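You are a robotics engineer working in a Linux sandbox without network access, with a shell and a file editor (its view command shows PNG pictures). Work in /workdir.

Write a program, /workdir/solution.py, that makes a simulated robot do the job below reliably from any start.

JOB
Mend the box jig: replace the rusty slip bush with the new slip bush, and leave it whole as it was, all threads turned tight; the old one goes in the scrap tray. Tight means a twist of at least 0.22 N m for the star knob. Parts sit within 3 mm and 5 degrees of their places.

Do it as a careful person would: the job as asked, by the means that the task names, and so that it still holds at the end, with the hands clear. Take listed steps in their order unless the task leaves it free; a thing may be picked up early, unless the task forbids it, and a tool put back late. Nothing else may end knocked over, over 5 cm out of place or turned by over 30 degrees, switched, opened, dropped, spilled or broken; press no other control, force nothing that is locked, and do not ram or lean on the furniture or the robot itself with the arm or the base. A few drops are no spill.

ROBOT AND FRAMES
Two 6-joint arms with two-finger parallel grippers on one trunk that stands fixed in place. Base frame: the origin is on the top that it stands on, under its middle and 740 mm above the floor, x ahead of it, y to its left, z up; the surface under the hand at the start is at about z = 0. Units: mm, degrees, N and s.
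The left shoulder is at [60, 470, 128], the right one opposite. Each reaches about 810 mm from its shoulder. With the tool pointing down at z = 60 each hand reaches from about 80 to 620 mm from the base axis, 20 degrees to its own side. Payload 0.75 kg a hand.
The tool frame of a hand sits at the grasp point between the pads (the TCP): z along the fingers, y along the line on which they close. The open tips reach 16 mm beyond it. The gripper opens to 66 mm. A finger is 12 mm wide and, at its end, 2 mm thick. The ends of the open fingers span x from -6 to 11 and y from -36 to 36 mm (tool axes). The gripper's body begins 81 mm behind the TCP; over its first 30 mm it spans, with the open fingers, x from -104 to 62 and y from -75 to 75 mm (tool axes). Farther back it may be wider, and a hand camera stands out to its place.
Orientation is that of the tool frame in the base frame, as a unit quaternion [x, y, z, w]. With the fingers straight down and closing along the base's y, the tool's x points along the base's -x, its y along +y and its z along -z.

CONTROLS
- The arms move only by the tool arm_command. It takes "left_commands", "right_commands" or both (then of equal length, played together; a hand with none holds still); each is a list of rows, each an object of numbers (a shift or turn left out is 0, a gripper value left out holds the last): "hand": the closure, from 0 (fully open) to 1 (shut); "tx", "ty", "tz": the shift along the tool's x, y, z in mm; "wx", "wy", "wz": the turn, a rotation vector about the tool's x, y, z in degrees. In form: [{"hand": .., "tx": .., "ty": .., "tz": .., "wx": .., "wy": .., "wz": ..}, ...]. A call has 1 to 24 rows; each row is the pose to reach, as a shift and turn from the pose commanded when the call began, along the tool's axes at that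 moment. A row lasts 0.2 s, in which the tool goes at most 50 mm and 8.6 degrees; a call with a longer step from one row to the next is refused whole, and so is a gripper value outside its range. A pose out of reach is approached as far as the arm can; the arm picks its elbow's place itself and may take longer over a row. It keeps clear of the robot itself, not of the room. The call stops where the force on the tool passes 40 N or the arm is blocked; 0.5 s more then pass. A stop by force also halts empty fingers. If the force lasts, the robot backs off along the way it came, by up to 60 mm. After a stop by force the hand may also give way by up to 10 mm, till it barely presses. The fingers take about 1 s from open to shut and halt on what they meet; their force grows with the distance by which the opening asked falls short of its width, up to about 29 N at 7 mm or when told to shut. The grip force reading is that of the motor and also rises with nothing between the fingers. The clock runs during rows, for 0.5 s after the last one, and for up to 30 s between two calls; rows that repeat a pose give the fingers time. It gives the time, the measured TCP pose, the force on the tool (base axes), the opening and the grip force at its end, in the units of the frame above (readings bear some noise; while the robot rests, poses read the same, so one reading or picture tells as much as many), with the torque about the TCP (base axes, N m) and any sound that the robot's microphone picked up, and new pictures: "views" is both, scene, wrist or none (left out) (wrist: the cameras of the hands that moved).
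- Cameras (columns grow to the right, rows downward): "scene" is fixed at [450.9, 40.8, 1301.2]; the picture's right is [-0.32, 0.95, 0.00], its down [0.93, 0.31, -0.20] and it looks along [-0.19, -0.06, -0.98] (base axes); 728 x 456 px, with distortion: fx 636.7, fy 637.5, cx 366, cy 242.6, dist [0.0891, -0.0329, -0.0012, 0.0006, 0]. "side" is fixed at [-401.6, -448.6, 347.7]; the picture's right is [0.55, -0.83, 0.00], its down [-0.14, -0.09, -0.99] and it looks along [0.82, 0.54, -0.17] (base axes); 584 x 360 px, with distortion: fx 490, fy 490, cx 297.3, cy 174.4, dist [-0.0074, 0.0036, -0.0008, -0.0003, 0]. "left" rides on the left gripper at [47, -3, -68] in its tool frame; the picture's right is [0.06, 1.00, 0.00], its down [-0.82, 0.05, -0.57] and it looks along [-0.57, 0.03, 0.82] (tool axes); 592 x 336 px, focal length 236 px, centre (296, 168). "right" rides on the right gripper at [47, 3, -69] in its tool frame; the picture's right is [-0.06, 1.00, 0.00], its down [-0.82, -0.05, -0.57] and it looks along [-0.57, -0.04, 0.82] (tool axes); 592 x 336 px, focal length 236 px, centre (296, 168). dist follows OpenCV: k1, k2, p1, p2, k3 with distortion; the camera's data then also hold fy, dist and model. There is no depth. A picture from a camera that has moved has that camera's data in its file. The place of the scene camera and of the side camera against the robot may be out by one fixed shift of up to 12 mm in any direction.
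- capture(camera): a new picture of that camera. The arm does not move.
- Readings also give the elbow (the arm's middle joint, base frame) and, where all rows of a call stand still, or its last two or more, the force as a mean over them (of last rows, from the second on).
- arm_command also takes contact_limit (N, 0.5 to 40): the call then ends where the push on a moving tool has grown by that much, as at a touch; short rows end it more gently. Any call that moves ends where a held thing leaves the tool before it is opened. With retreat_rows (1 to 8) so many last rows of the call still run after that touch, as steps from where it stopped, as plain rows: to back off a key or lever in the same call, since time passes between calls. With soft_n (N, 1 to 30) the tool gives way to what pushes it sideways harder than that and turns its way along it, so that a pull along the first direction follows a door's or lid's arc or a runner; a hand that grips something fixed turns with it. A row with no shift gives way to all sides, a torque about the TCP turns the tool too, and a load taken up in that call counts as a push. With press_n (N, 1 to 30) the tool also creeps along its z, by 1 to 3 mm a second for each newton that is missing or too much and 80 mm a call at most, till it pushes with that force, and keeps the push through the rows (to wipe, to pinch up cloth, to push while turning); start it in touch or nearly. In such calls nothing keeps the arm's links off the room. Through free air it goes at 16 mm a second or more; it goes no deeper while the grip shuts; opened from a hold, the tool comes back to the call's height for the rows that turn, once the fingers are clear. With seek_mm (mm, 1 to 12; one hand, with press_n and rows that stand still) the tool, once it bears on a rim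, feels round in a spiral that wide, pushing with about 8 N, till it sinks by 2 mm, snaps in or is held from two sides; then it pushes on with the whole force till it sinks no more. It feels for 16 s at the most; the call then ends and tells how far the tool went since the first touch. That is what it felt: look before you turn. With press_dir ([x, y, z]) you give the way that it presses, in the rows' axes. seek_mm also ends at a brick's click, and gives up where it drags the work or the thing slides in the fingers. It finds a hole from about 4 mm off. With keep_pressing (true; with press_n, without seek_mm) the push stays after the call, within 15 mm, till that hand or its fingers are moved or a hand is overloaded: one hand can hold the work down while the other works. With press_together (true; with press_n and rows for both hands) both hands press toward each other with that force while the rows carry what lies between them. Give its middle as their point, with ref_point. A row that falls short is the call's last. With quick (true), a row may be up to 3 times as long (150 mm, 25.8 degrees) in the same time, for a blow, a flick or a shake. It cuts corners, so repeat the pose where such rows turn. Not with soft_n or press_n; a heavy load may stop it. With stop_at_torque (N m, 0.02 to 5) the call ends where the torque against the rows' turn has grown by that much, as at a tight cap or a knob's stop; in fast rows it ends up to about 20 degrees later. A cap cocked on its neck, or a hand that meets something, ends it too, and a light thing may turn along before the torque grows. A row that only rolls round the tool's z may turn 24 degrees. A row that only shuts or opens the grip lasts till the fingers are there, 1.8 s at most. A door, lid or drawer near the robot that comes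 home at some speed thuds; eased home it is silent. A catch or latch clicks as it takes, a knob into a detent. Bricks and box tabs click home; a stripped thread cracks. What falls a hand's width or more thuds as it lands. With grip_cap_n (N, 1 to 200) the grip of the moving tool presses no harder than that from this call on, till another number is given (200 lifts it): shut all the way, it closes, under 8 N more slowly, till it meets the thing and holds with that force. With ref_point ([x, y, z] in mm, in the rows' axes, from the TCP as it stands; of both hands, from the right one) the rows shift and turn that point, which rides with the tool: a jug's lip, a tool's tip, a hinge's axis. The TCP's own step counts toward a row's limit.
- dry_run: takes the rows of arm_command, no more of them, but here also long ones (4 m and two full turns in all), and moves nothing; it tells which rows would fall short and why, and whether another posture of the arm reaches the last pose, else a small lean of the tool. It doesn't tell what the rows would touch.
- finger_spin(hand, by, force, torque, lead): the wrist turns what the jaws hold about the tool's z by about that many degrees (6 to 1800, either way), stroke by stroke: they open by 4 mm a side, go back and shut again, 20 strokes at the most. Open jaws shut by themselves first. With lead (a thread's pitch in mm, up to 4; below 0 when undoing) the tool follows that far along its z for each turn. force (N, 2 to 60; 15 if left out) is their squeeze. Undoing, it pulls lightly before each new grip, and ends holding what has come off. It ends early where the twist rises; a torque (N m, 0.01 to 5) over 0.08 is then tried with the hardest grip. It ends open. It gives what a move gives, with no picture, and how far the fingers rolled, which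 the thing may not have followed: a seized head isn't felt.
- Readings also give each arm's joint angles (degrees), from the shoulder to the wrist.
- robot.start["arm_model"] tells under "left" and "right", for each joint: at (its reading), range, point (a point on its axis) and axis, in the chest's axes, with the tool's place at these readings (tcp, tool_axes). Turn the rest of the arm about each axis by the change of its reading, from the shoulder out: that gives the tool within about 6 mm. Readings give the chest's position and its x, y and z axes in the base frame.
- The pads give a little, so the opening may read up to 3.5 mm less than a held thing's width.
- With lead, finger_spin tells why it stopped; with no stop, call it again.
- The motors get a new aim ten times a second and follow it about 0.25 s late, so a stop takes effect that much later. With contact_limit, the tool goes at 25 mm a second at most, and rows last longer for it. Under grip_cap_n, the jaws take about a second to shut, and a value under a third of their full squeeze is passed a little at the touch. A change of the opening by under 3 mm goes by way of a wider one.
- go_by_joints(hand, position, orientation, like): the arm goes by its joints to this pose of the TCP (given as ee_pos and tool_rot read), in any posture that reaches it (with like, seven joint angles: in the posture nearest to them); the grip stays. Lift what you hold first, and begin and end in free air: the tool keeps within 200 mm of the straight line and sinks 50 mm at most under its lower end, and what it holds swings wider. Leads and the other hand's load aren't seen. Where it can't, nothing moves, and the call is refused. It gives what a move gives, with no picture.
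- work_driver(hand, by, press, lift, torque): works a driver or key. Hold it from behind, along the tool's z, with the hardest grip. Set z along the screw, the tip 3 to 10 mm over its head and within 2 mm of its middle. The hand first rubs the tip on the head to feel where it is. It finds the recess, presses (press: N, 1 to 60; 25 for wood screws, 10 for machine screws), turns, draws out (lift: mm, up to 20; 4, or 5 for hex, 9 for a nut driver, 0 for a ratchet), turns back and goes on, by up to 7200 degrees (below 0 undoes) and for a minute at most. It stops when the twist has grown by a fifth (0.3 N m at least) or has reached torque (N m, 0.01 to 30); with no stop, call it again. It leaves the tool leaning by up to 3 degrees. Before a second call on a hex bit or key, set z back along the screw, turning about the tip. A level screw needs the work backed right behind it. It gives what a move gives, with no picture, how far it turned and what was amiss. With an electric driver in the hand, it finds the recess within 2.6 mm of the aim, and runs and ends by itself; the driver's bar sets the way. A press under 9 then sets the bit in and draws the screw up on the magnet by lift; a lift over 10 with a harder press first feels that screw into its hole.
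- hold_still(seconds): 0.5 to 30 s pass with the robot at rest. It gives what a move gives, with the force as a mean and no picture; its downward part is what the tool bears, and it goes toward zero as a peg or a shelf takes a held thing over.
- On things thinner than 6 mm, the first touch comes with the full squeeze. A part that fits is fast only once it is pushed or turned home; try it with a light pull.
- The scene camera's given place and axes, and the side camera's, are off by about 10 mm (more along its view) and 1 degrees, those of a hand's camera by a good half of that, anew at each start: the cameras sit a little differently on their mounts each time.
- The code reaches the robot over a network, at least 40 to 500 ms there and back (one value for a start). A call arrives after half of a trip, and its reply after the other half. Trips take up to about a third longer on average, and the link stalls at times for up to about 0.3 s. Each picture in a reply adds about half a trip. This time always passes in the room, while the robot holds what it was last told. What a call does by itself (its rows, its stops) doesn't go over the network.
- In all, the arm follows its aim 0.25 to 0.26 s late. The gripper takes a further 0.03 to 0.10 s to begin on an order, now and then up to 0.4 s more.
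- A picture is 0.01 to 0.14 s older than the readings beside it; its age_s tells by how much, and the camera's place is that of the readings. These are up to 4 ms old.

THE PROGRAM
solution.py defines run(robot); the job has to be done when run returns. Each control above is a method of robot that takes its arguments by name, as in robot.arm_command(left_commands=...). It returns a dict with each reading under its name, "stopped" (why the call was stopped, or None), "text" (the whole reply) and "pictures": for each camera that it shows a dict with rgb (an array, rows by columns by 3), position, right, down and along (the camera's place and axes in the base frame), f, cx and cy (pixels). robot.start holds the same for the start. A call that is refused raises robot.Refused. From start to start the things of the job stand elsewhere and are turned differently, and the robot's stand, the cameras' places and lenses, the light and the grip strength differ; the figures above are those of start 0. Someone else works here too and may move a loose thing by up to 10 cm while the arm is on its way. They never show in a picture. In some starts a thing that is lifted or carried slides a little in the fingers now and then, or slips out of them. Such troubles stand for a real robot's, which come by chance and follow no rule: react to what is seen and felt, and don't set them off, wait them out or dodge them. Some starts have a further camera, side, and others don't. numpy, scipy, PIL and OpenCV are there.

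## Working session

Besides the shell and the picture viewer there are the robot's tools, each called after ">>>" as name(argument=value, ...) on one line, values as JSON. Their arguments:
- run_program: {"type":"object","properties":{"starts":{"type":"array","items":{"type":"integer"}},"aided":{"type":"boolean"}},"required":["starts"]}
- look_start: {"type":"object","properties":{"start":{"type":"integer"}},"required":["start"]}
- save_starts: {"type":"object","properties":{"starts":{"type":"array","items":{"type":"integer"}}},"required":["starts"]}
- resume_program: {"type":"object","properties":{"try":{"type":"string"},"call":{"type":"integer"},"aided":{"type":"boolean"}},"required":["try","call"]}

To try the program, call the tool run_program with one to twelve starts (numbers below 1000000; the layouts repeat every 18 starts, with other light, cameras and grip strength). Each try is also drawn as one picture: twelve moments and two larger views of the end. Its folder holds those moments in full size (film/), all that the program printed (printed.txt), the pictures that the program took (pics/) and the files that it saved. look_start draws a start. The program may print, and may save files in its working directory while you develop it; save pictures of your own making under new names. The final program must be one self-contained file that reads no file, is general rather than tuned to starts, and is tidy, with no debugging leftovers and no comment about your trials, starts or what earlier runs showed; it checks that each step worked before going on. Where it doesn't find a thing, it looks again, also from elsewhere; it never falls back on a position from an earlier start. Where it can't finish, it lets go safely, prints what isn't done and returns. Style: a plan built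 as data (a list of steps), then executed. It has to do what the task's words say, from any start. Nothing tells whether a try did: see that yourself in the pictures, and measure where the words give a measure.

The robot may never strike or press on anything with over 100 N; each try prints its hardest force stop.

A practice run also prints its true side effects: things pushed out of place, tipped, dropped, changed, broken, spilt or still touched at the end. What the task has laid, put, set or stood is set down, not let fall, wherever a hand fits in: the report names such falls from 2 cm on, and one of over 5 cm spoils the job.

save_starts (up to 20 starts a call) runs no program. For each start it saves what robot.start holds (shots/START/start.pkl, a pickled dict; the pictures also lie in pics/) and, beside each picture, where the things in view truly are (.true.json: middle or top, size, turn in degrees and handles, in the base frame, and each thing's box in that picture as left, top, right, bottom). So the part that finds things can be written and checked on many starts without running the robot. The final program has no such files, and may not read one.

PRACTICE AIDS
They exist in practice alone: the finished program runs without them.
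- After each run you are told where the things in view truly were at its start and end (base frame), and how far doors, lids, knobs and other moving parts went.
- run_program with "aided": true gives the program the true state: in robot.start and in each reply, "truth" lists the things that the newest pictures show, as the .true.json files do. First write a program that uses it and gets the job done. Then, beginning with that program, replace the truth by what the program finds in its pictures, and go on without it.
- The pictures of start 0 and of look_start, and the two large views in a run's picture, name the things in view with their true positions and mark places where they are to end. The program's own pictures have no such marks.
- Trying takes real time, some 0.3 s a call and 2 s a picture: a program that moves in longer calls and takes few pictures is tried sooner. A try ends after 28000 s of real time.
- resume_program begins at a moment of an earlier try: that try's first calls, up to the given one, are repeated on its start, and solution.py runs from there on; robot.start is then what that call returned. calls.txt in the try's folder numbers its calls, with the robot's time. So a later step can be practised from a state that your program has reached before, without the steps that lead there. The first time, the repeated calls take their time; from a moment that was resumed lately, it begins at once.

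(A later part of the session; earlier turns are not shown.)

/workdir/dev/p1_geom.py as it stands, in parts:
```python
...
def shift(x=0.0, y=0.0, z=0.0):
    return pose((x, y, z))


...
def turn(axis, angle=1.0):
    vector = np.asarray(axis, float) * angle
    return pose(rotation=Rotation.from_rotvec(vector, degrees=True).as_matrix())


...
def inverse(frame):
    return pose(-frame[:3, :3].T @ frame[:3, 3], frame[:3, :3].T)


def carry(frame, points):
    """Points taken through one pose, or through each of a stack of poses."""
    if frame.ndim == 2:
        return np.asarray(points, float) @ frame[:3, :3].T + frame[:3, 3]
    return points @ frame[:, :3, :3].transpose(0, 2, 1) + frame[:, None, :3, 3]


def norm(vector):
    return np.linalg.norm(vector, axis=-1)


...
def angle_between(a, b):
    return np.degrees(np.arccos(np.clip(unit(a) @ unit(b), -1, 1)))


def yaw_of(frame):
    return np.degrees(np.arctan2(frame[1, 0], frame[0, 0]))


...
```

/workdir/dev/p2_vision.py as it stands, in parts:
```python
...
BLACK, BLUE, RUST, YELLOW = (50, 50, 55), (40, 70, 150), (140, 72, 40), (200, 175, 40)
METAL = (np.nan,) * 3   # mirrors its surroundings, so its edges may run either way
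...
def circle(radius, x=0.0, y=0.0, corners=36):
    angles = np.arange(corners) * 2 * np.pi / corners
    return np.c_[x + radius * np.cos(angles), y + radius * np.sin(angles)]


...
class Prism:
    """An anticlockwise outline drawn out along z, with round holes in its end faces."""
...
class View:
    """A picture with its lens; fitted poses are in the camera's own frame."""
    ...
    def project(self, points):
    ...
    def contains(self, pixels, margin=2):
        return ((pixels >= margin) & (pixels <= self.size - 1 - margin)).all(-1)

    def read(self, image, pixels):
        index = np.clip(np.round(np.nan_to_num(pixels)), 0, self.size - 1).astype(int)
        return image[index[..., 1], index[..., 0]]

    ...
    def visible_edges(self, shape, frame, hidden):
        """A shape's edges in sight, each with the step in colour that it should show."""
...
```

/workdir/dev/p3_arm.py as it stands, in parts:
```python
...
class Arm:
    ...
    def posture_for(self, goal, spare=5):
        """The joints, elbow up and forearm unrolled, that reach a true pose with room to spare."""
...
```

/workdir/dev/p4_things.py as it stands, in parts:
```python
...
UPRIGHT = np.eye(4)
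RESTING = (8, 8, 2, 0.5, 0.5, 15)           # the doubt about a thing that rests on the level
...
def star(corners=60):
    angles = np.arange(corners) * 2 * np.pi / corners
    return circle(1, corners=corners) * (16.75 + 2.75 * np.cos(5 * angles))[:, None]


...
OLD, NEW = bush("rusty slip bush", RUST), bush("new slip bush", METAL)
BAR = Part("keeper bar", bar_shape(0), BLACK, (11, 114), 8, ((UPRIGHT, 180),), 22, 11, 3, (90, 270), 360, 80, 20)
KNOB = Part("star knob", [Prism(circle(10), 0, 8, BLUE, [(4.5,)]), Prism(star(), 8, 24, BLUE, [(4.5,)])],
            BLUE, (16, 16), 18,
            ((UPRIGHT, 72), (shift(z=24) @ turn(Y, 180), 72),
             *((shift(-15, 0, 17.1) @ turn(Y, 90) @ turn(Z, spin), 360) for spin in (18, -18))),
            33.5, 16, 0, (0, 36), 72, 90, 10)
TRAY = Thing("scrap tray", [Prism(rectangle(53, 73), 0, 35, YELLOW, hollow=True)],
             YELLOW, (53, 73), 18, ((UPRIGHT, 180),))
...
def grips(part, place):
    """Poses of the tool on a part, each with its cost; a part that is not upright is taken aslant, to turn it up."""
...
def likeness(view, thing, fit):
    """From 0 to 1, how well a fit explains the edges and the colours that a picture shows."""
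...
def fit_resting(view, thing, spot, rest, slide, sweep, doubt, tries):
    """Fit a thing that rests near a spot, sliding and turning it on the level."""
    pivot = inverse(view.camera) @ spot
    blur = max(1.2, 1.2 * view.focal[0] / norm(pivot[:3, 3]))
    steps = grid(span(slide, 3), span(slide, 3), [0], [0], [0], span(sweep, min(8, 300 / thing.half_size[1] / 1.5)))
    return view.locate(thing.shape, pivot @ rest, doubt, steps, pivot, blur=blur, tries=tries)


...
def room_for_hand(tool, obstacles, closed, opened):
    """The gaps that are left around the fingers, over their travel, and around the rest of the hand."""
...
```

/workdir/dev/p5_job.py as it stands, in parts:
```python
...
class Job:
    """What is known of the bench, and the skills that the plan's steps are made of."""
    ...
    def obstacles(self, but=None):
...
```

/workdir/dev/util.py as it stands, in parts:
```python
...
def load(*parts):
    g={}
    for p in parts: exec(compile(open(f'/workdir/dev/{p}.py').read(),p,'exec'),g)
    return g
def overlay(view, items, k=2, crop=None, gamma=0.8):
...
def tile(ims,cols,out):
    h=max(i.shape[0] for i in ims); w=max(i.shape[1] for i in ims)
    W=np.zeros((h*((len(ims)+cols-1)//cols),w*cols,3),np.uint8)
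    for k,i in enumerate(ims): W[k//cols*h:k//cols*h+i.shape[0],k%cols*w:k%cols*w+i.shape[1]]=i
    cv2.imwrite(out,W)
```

View /tmp/m.png

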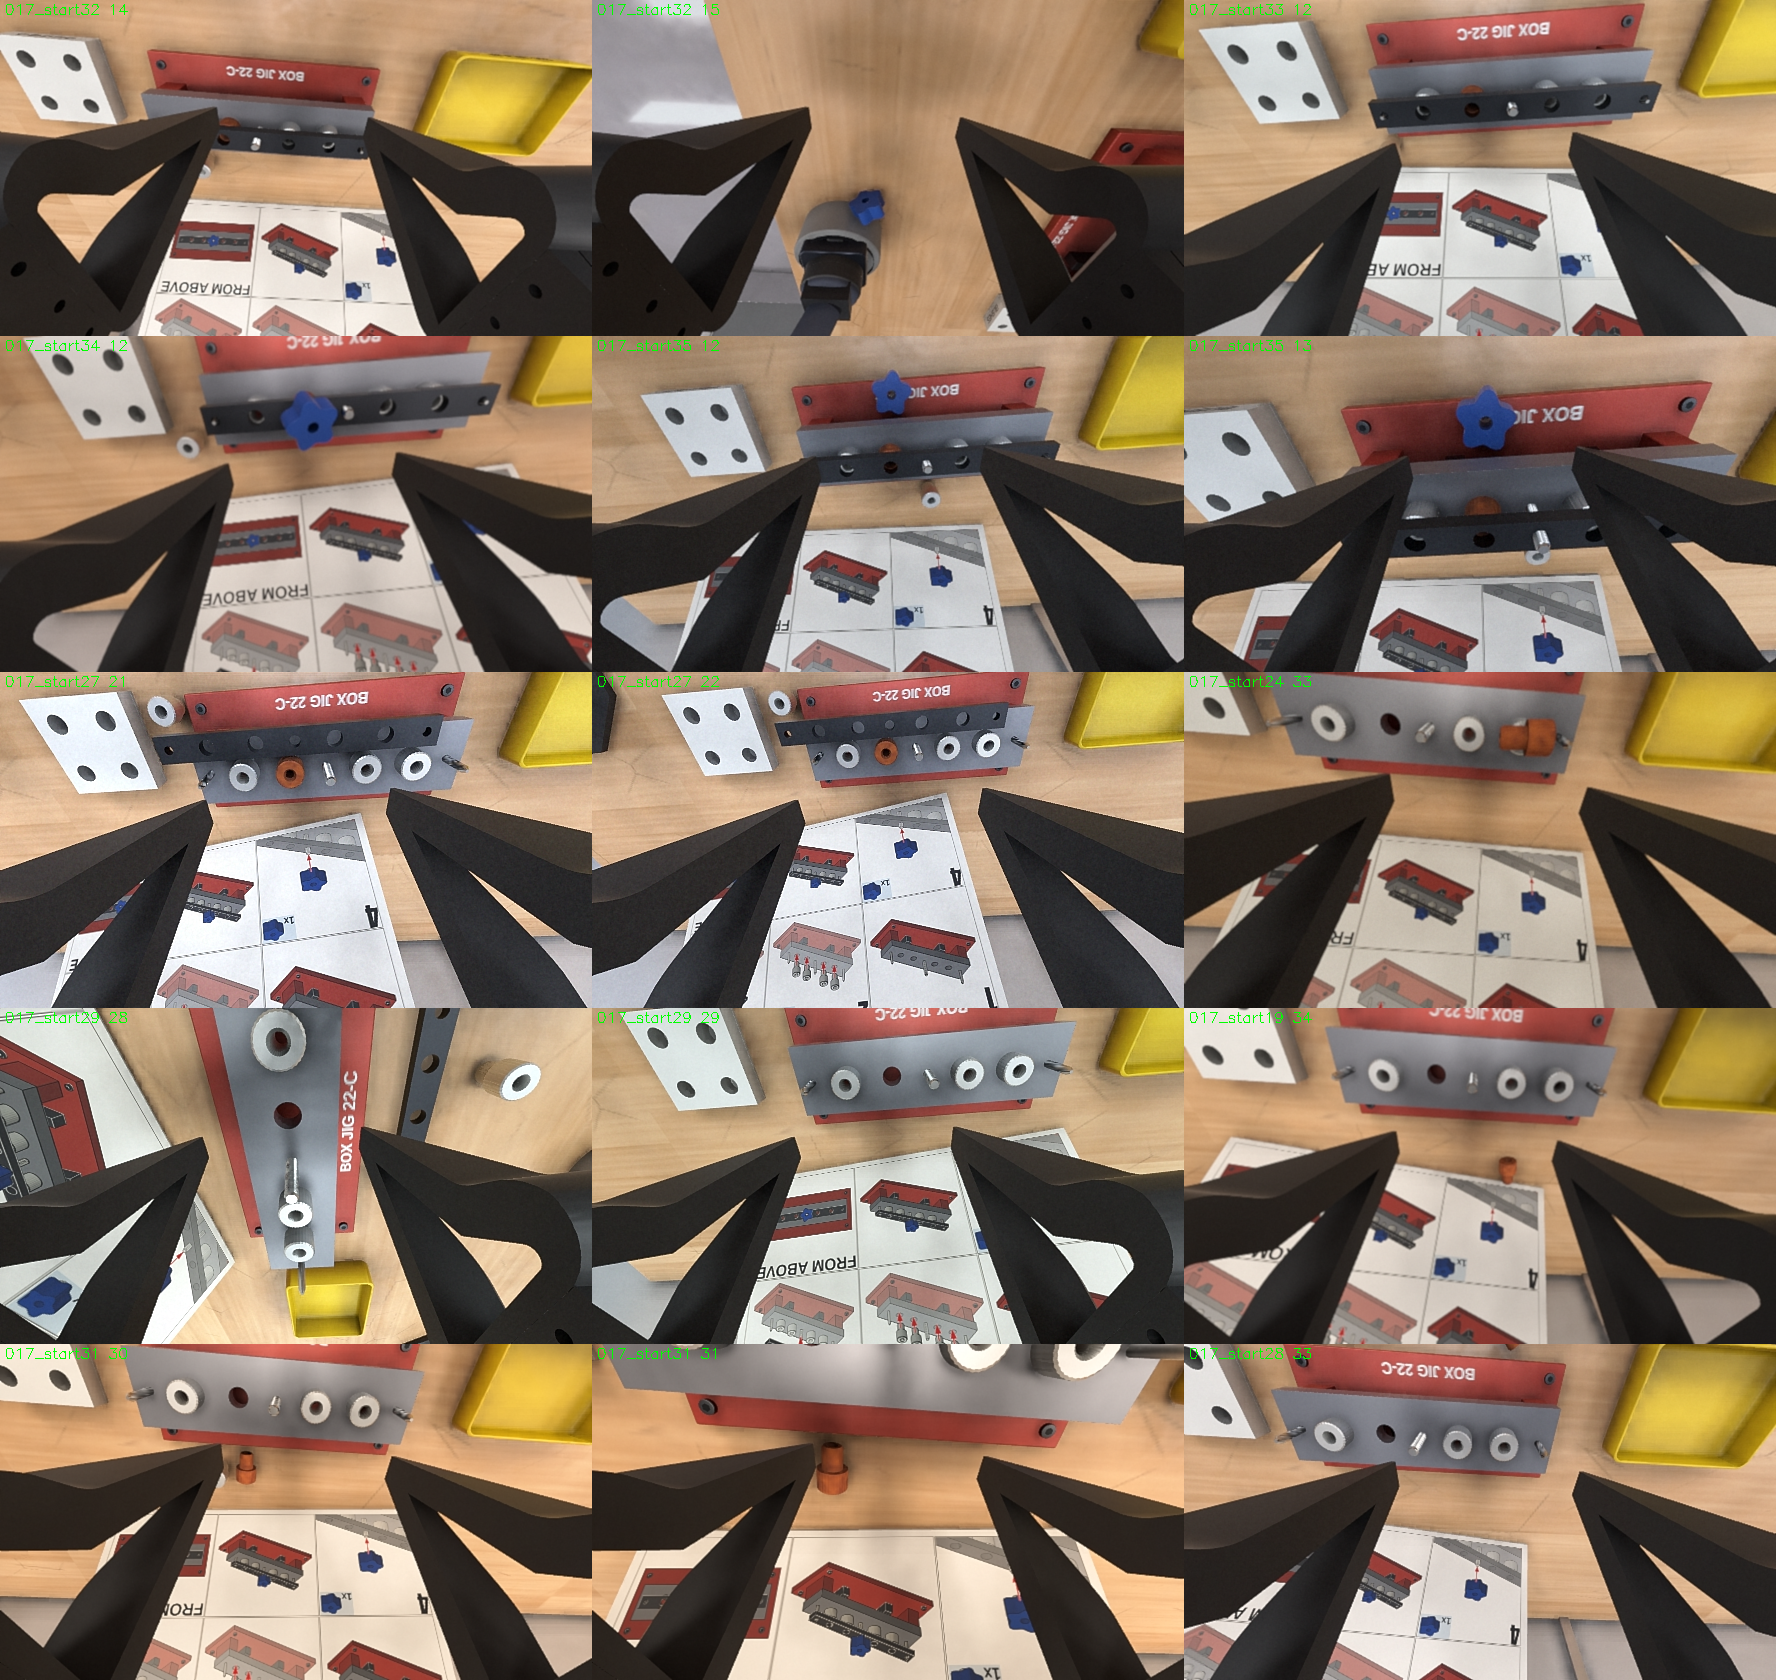

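```bash
cd /workdir/dev; cp -r /workdir/dev /tmp/dev_backup_1; grep -A75 LANDED ../runs/017_start19/dbg.txt | head -110 | grep -E "LANDED|search|track|=> (True|False)|choose|fell|held|set_fingers 0" | cut -c1-240; cat > fake.py <<'E'
import sys,re; sys.path.insert(0,'/workdir/dev')
from util import *
g=load('p1_geom','p2_vision','p3_arm','p4_things','p5_job'); globals().update({k:v for k,v in g.items() if not k.startswith('__')})
things={t.name:t for t in (OLD,NEW,BAR,KNOB,TRAY)}
class FR:
    class Refused(Exception): pass
def fake(d,state=None):
    d=d if d.startswith('/') else '/workdir/runs/'+d
    fs=sorted(glob.glob(d+'/state_*.pkl'),key=lambda f:int(f[:-4].split('_')[-1]))
    st=pickle.load(open(fs[-1] if state is None else f'{d}/state_{state}.pkl','rb'))
    s=int(d.split('start')[-1]); r=FR(); r.start=dict(pickle.load(open('/workdir/shots/0/start.pkl','rb'))); r.start.update(st['start'])
    j=Job(r); j.__dict__.update(st['plain'])
    for a,x in zip(j.arms,st['arms']): a.__dict__.update(x)
    j.arm=j.arms[st['arm']]; j.bench.__dict__.update(st['bench'])
    j.places={things[n]:p for n,p in st['places'].items()}; j.seated={things[n] for n in st['seated']}; j.K=st['K']
    return j
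def at(j,e):
    j.places={things[n]:p for n,p in e['places'].items()}; j.seated={things[n] for n in e['seated']}; j.hole=e['hole'] or 0.0
    v=View(e['pic']); v.camera=e['camera']; v.hidden=e['hidden']; return v
def rel(j,p):
    f=inverse(j.jig)@p
    if f[2,2]<-0.3: f=f@turn(Y,180); t='v'
    else: t=''
    return t+str(np.r_[f[:3,3],yaw_of(f),angle_between(f[:3,2],Z)].round(1))
def truth(j,e,thing):
    t=[t for t in e['truth'] or [] if t['name']==thing.name and 'centre' in t]
    return (np.array(t[0]['centre'])-j.K,t[0]['tilt']) if t else None
E
python - <<'E'
from fake import *
j=fake('017_start35'); p=j.jig@shift(-49.9,-27,9.6)@turn(Z,27.2); j.places[KNOB]=p
ob=j.obstacles(KNOB)
for grip,c in grips(KNOB,p):
    for spin in range(0,360,72):
        t=p@turn(Z,spin)@grip; print(rel(j,t),np.round(room_for_hand(t,ob,33.5,49.5),1),np.round(room_for_hand(t,ob,33.5,41.5),1),j.arm.posture_for(t) is not None)
E
```

```text
        LANDED ([-123.0, 57.0, 12.0], 170.0, 180) opening 0.0
      fell_back star knob 
      search star knob ()
      search star knob ()
      search star knob ((0.79,[-122.4   58.5   -2.4   26.4    0.2]))
        track star knob (0.70,[-124.4   57.2   -4.3   26.6    0.1])
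      => True [-124.4   57.2   -4.3   26.6    0.1] TRUE ([-123.0, 57.0, 12.0], 170.0, 180)
    choose star knob ([-118.3  107.5    0.    -0.4    0. ],[-115.   152.5    0.    -0.4    0. ],[-157.1  134.8    0.    -0.4    0. ],[-118.7   56.5    0.    -0.4    0. ]..)  => 36.8 left tool v[-124.4   57.2   19.7  -81.4    0.1]
        track star knob (0.78,[-123.7   56.6   -4.5   26.3    0. ])
      => True [-123.7   56.6   -4.5   26.3    0. ] TRUE ([-123.0, 57.0, 12.0], 170.0, 180)
        track star knob (0.77,[-123.4   56.5   -4.8   26.3    0.2])
      => True [-123.4   56.5   -4.8   26.3    0.2] TRUE ([-123.0, 57.0, 12.0], 170.0, 180)
      set_fingers 0  => #103 l v[-123.8   57.3   19.1  -81.8    0.4] op 33.2 F[-0.2, -0.3, 9.0] Tz -0.05
        => held [ 0.2   0.06 23.64  0.56  1.48 35.67] at [-124.3   58.4   17.9 -117.7    2.3] TRUE ([-123.0, 57.0, 34.0], 170.0, 180)
    => True
        LANDED ([-122.0, 56.0, 5.0], -91.0, 180) opening 0.0
      fell_back keeper bar 
      search keeper bar ((0.08,[ 29.3 132.8   0.   -0.7   0.1]),(0.08,[-48.7  39.4   8.2 -79.    0.3]))
      search keeper bar ((0.77,[-121.8   56.1   -1.6   -0.8    0. ]),(0.47,[-122.6   20.9    0.1   -0.9    0. ]))
v[-49.9 -27.   33.6  27.2   0. ] [-12.   14.6] [-10.6  14.6] True
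v[-49.9 -27.   33.6  99.2   0. ] [-18.1   8.1] [-15.    8.1] True
v[-49.9 -27.   33.6 171.2   0. ] [-3.5 -4.4] [-3.1 -4.4] True
v[ -49.9  -27.    33.6 -116.8    0. ] [-16.4  -4.4] [-13.7  -4.4] False
v[-49.9 -27.   33.6 -44.8   0. ] [-14.7  14.6] [-12.5  14.6] True
v[-49.9 -27.   33.6  63.2   0. ] [-17.7  14.6] [-15.1  14.6] True
v[-49.9 -27.   33.6 135.2   0. ] [-13.3  -4.4] [-11.4  -4.4] True
v[ -49.9  -27.    33.6 -152.8    0. ] [-11.5  -9.1] [-10.1  -9.1] True
v[-49.9 -27.   33.6 -80.8   0. ] [-19.   14.6] [-15.5  14.6] True
v[-49.9 -27.   33.6  -8.8   0. ] [-4.  14.6] [-3.5 14.6] True
```

```bash
cd /workdir/dev; cat > t9.py <<'E'
from fake import *
ims=[]
for d,idx in (('017_start19',None),('014_start8',None),('017_start23',None),('017_start30',None)):
    L=pickle.load(open('/workdir/runs/'+d+'/log.pkl','rb')); n=0
    for i,e in enumerate(L):
        t=[t for t in e['truth'] or [] if t['name']=='star knob' and 'centre' in t]
        if not t or e['hold'] or 'star knob' in e['seated'] or n>=4: continue
        if n==0 and i>0: K=np.array([x for x in L[2]['truth'] if x['name']=='star knob'][0]['centre'])*(1,1,0)
        c=np.array(t[0]['centre'])-K; v=View(e['pic']); v.camera=e['camera']; v.hidden=e['hidden']
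        p=e['J']@shift(*(c-(0,0,12))); px=v.project(carry(inverse(v.camera)@p,(0,0,12)))
        if not v.contains(px,40) or v.read(v.hidden,px): continue
        n+=1; out=[]
        for rest in (UPRIGHT,shift(z=24)@turn(Y,180)):
            f=fit_resting(v,KNOB,p,rest,6,36,RESTING,3); out.append((round(f.support,2),f.count,round(likeness(v,KNOB,f),2),round(float(carry(inverse(p)@v.camera@f.pose,(0,0,12))[2]-12),1)))
            x,y=px.astype(int); ims.append(overlay(v,[(f.pose,v.visible_edges(KNOB.shape,f.pose,v.hidden))] if rest is not UPRIGHT else [],2,(max(0,x-50),max(0,y-50),x+50,y+50)))
        print(d,i,t[0]['tilt'],round(norm(v.camera[:3,3]-p[:3,3])),out)
tile(ims,8,'/tmp/m.png')
E
python t9.py
```

```text
017_start19 15 180 336 [(np.float64(0.8), 102, np.float64(0.79), -2.4), (np.float64(0.78), 134, np.float64(0.77), 1.0)]
017_start19 16 180 192 [(np.float64(0.67), 80, np.float64(0.67), -3.8), (np.float64(0.61), 104, np.float64(0.61), 2.5)]
017_start19 17 180 165 [(np.float64(0.75), 89, np.float64(0.75), -4.4), (np.float64(0.57), 95, np.float64(0.56), 2.6)]
017_start19 18 180 127 [(np.float64(0.72), 86, np.float64(0.72), -4.4), (np.float64(0.56), 93, np.float64(0.56), 3.0)]
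014_start8 11 180 190 [(np.float64(0.35), 43, np.float64(0.18), -1.6), (np.float64(0.48), 82, np.float64(0.37), 0.2)]
014_start8 12 180 201 [(np.float64(0.45), 56, np.float64(0.31), -1.9), (np.float64(0.49), 83, np.float64(0.39), 0.4)]
014_start8 15 180 169 [(np.float64(0.41), 52, np.float64(0.23), -3.4), (np.float64(0.46), 74, np.float64(0.34), 2.0)]
014_start8 16 180 206 [(np.float64(0.38), 47, np.float64(0.21), -0.7), (np.float64(0.59), 100, np.float64(0.46), 0.8)]
017_start23 12 0 291 [(np.float64(0.99), 109, np.float64(0.99), -0.4), (np.float64(0.61), 94, np.float64(0.61), 3.8)]
017_start23 13 0 191 [(np.float64(0.98), 119, np.float64(0.98), -0.2), (np.float64(0.58), 100, np.float64(0.58), 6.6)]
017_start23 14 0 173 [(np.float64(0.89), 107, np.float64(0.88), 0.5), (np.float64(0.51), 85, np.float64(0.5), 7.8)]
017_start23 15 0 135 [(np.float64(0.89), 107, np.float64(0.87), 0.7), (np.float64(0.47), 79, np.float64(0.46), 8.5)]
017_start30 13 0 180 [(np.float64(0.91), 117, np.float64(0.91), 2.0), (np.float64(0.54), 97, np.float64(0.54), 9.1)]
017_start30 14 0 195 [(np.float64(0.81), 101, np.float64(0.8), 0.9), (np.float64(0.45), 73, np.float64(0.45), 5.1)]
017_start30 15 0 164 [(np.float64(0.84), 104, np.float64(0.84), 1.4), (np.float64(0.51), 90, np.float64(0.51), 8.7)]
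017_start30 16 0 124 [(np.float64(0.76), 94, np.float64(0.76), 1.5), (np.float64(0.41), 69, np.float64(0.41), 8.7)]
```

View /tmp/m.png

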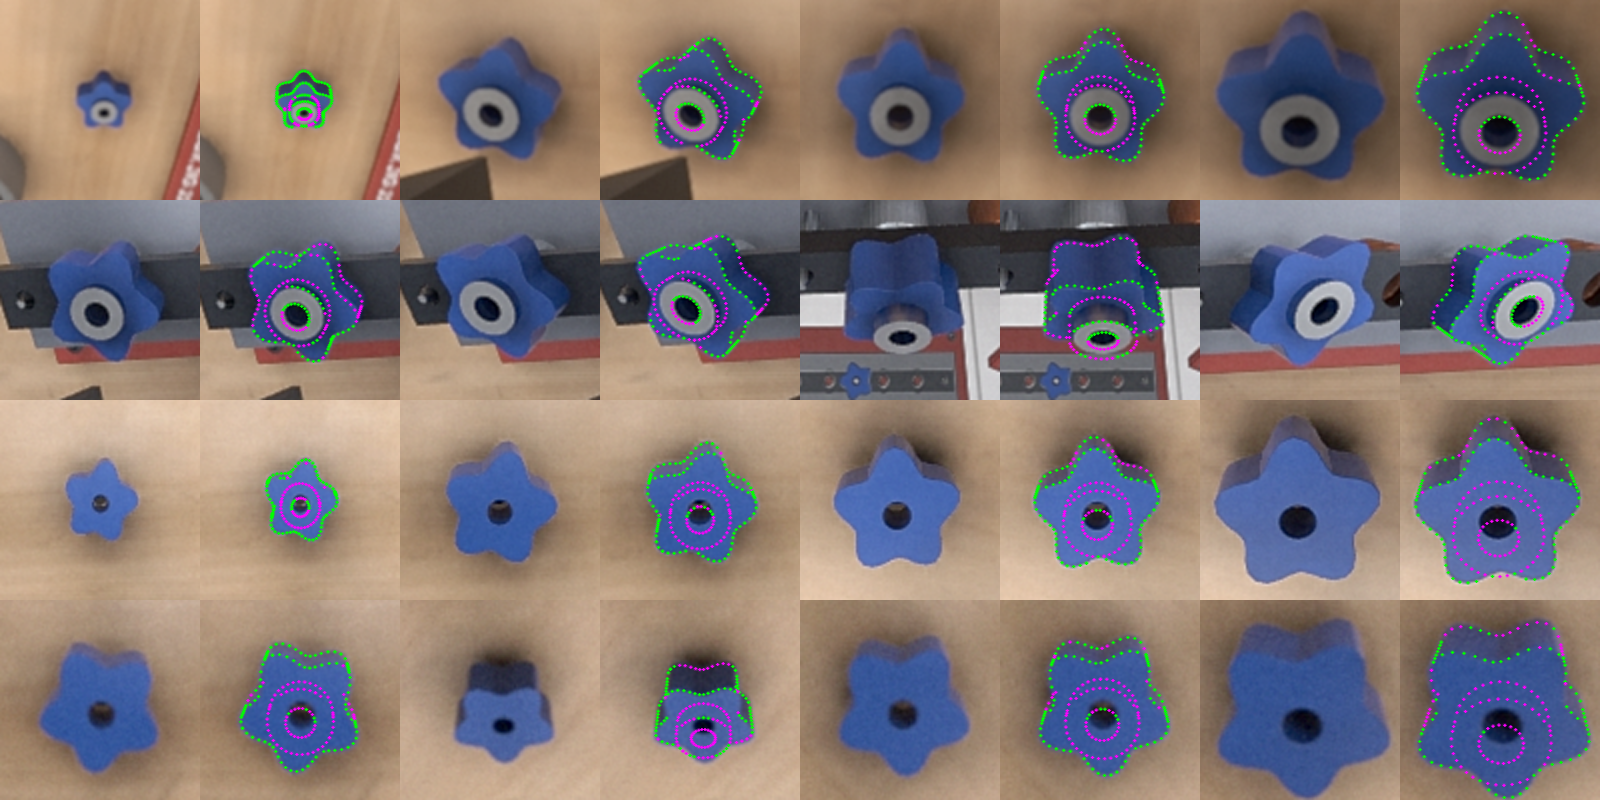

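```bash
cd /workdir/dev; cat > t10.py <<'E'
from fake import *
from dataclasses import replace
V=[]
for d,ii in (('017_start19',(16,17,18)),('014_start8',(11,12,15,16)),('017_start23',(13,14,15)),('017_start30',(13,15,16))):
    L=pickle.load(open('/workdir/runs/'+d+'/log.pkl','rb'))
    K=np.array([x for x in L[2]['truth'] if x['name']=='star knob'][0]['centre'])*(1,1,0)
    for i in ii:
        e=L[i]; t=[t for t in e['truth'] if t['name']=='star knob' and 'centre' in t][0]
        v=View(e['pic']); v.camera=e['camera']; v.hidden=e['hidden']; V.append((v,e['J']@shift(*(np.array(t['centre'])-K-(0,0,12))),t['tilt']))
for h in (4,5,6,7,8):
  for r,hole in ((9.5,4.3),(10,4.3),(10.5,4.3),(10,4),(10,4.6)):
    k=replace(KNOB,shape=[Prism(circle(r),0,h,METAL,[(hole,)]),Prism(star(),h,24,BLUE,[(hole,)])])
    R=[]
    for v,p,tl in V:
        f=fit_resting(v,k,p,shift(z=24)@turn(Y,180) if tl else UPRIGHT,6,36,RESTING,2); R.append((f.support,carry(inverse(p)@v.camera@f.pose,(0,0,12))[2]-12))
    R=np.array(R); print(h,r,hole,R[:3].mean(0),R[3:7].mean(0),R[7:].mean(0))
E
python t10.py
```

```text
4 9.5 4.3 [ 0.71 -1.96] [ 0.62 -3.07] [0.9  0.27]
4 10 4.3 [ 0.67 -2.21] [ 0.52 -2.81] [0.9  0.27]
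4 10.5 4.3 [ 0.62 -2.21] [ 0.47 -2.38] [0.9  0.27]
4 10 4 [ 0.67 -2.25] [ 0.51 -2.45] [0.9  0.43]
4 10 4.6 [ 0.68 -2.2 ] [ 0.53 -3.23] [0.88 0.16]
5 9.5 4.3 [ 0.73 -1.24] [ 0.61 -2.66] [0.91 0.49]
5 10 4.3 [ 0.67 -1.12] [ 0.53 -2.05] [0.91 0.49]
5 10.5 4.3 [ 0.65 -0.95] [ 0.51 -1.65] [0.91 0.49]
5 10 4 [ 0.68 -1.09] [ 0.51 -1.61] [0.91 0.64]
5 10 4.6 [ 0.66 -1.21] [ 0.52 -1.93] [0.89 0.4 ]
6 9.5 4.3 [ 0.7  -0.15] [ 0.62 -1.99] [0.91 0.75]
6 10 4.3 [0.67 0.13] [ 0.56 -0.34] [0.91 0.75]
6 10.5 4.3 [0.69 0.14] [ 0.57 -0.23] [0.91 0.75]
6 10 4 [0.69 0.32] [ 0.56 -0.73] [0.91 0.89]
6 10 4.6 [ 0.63 -0.11] [ 0.53 -1.  ] [0.88 0.66]
7 9.5 4.3 [0.68 1.11] [ 0.59 -0.32] [0.91 0.96]
7 10 4.3 [0.67 1.2 ] [0.56 0.07] [0.91 0.96]
7 10.5 4.3 [0.69 1.33] [0.58 0.11] [0.91 0.96]
7 10 4 [0.67 1.44] [0.56 0.46] [0.91 1.1 ]
7 10 4.6 [0.6  0.33] [ 0.49 -1.45] [0.87 0.88]
8 9.5 4.3 [0.67 1.66] [ 0.54 -1.69] [0.89 0.97]
8 10 4.3 [0.58 1.51] [ 0.48 -1.46] [0.89 0.97]
8 10.5 4.3 [0.6  2.77] [ 0.52 -0.3 ] [0.89 0.97]
8 10 4 [0.63 1.68] [ 0.48 -0.52] [0.9  1.25]
8 10 4.6 [0.58 2.64] [ 0.49 -0.59] [0.86 1.03]
```

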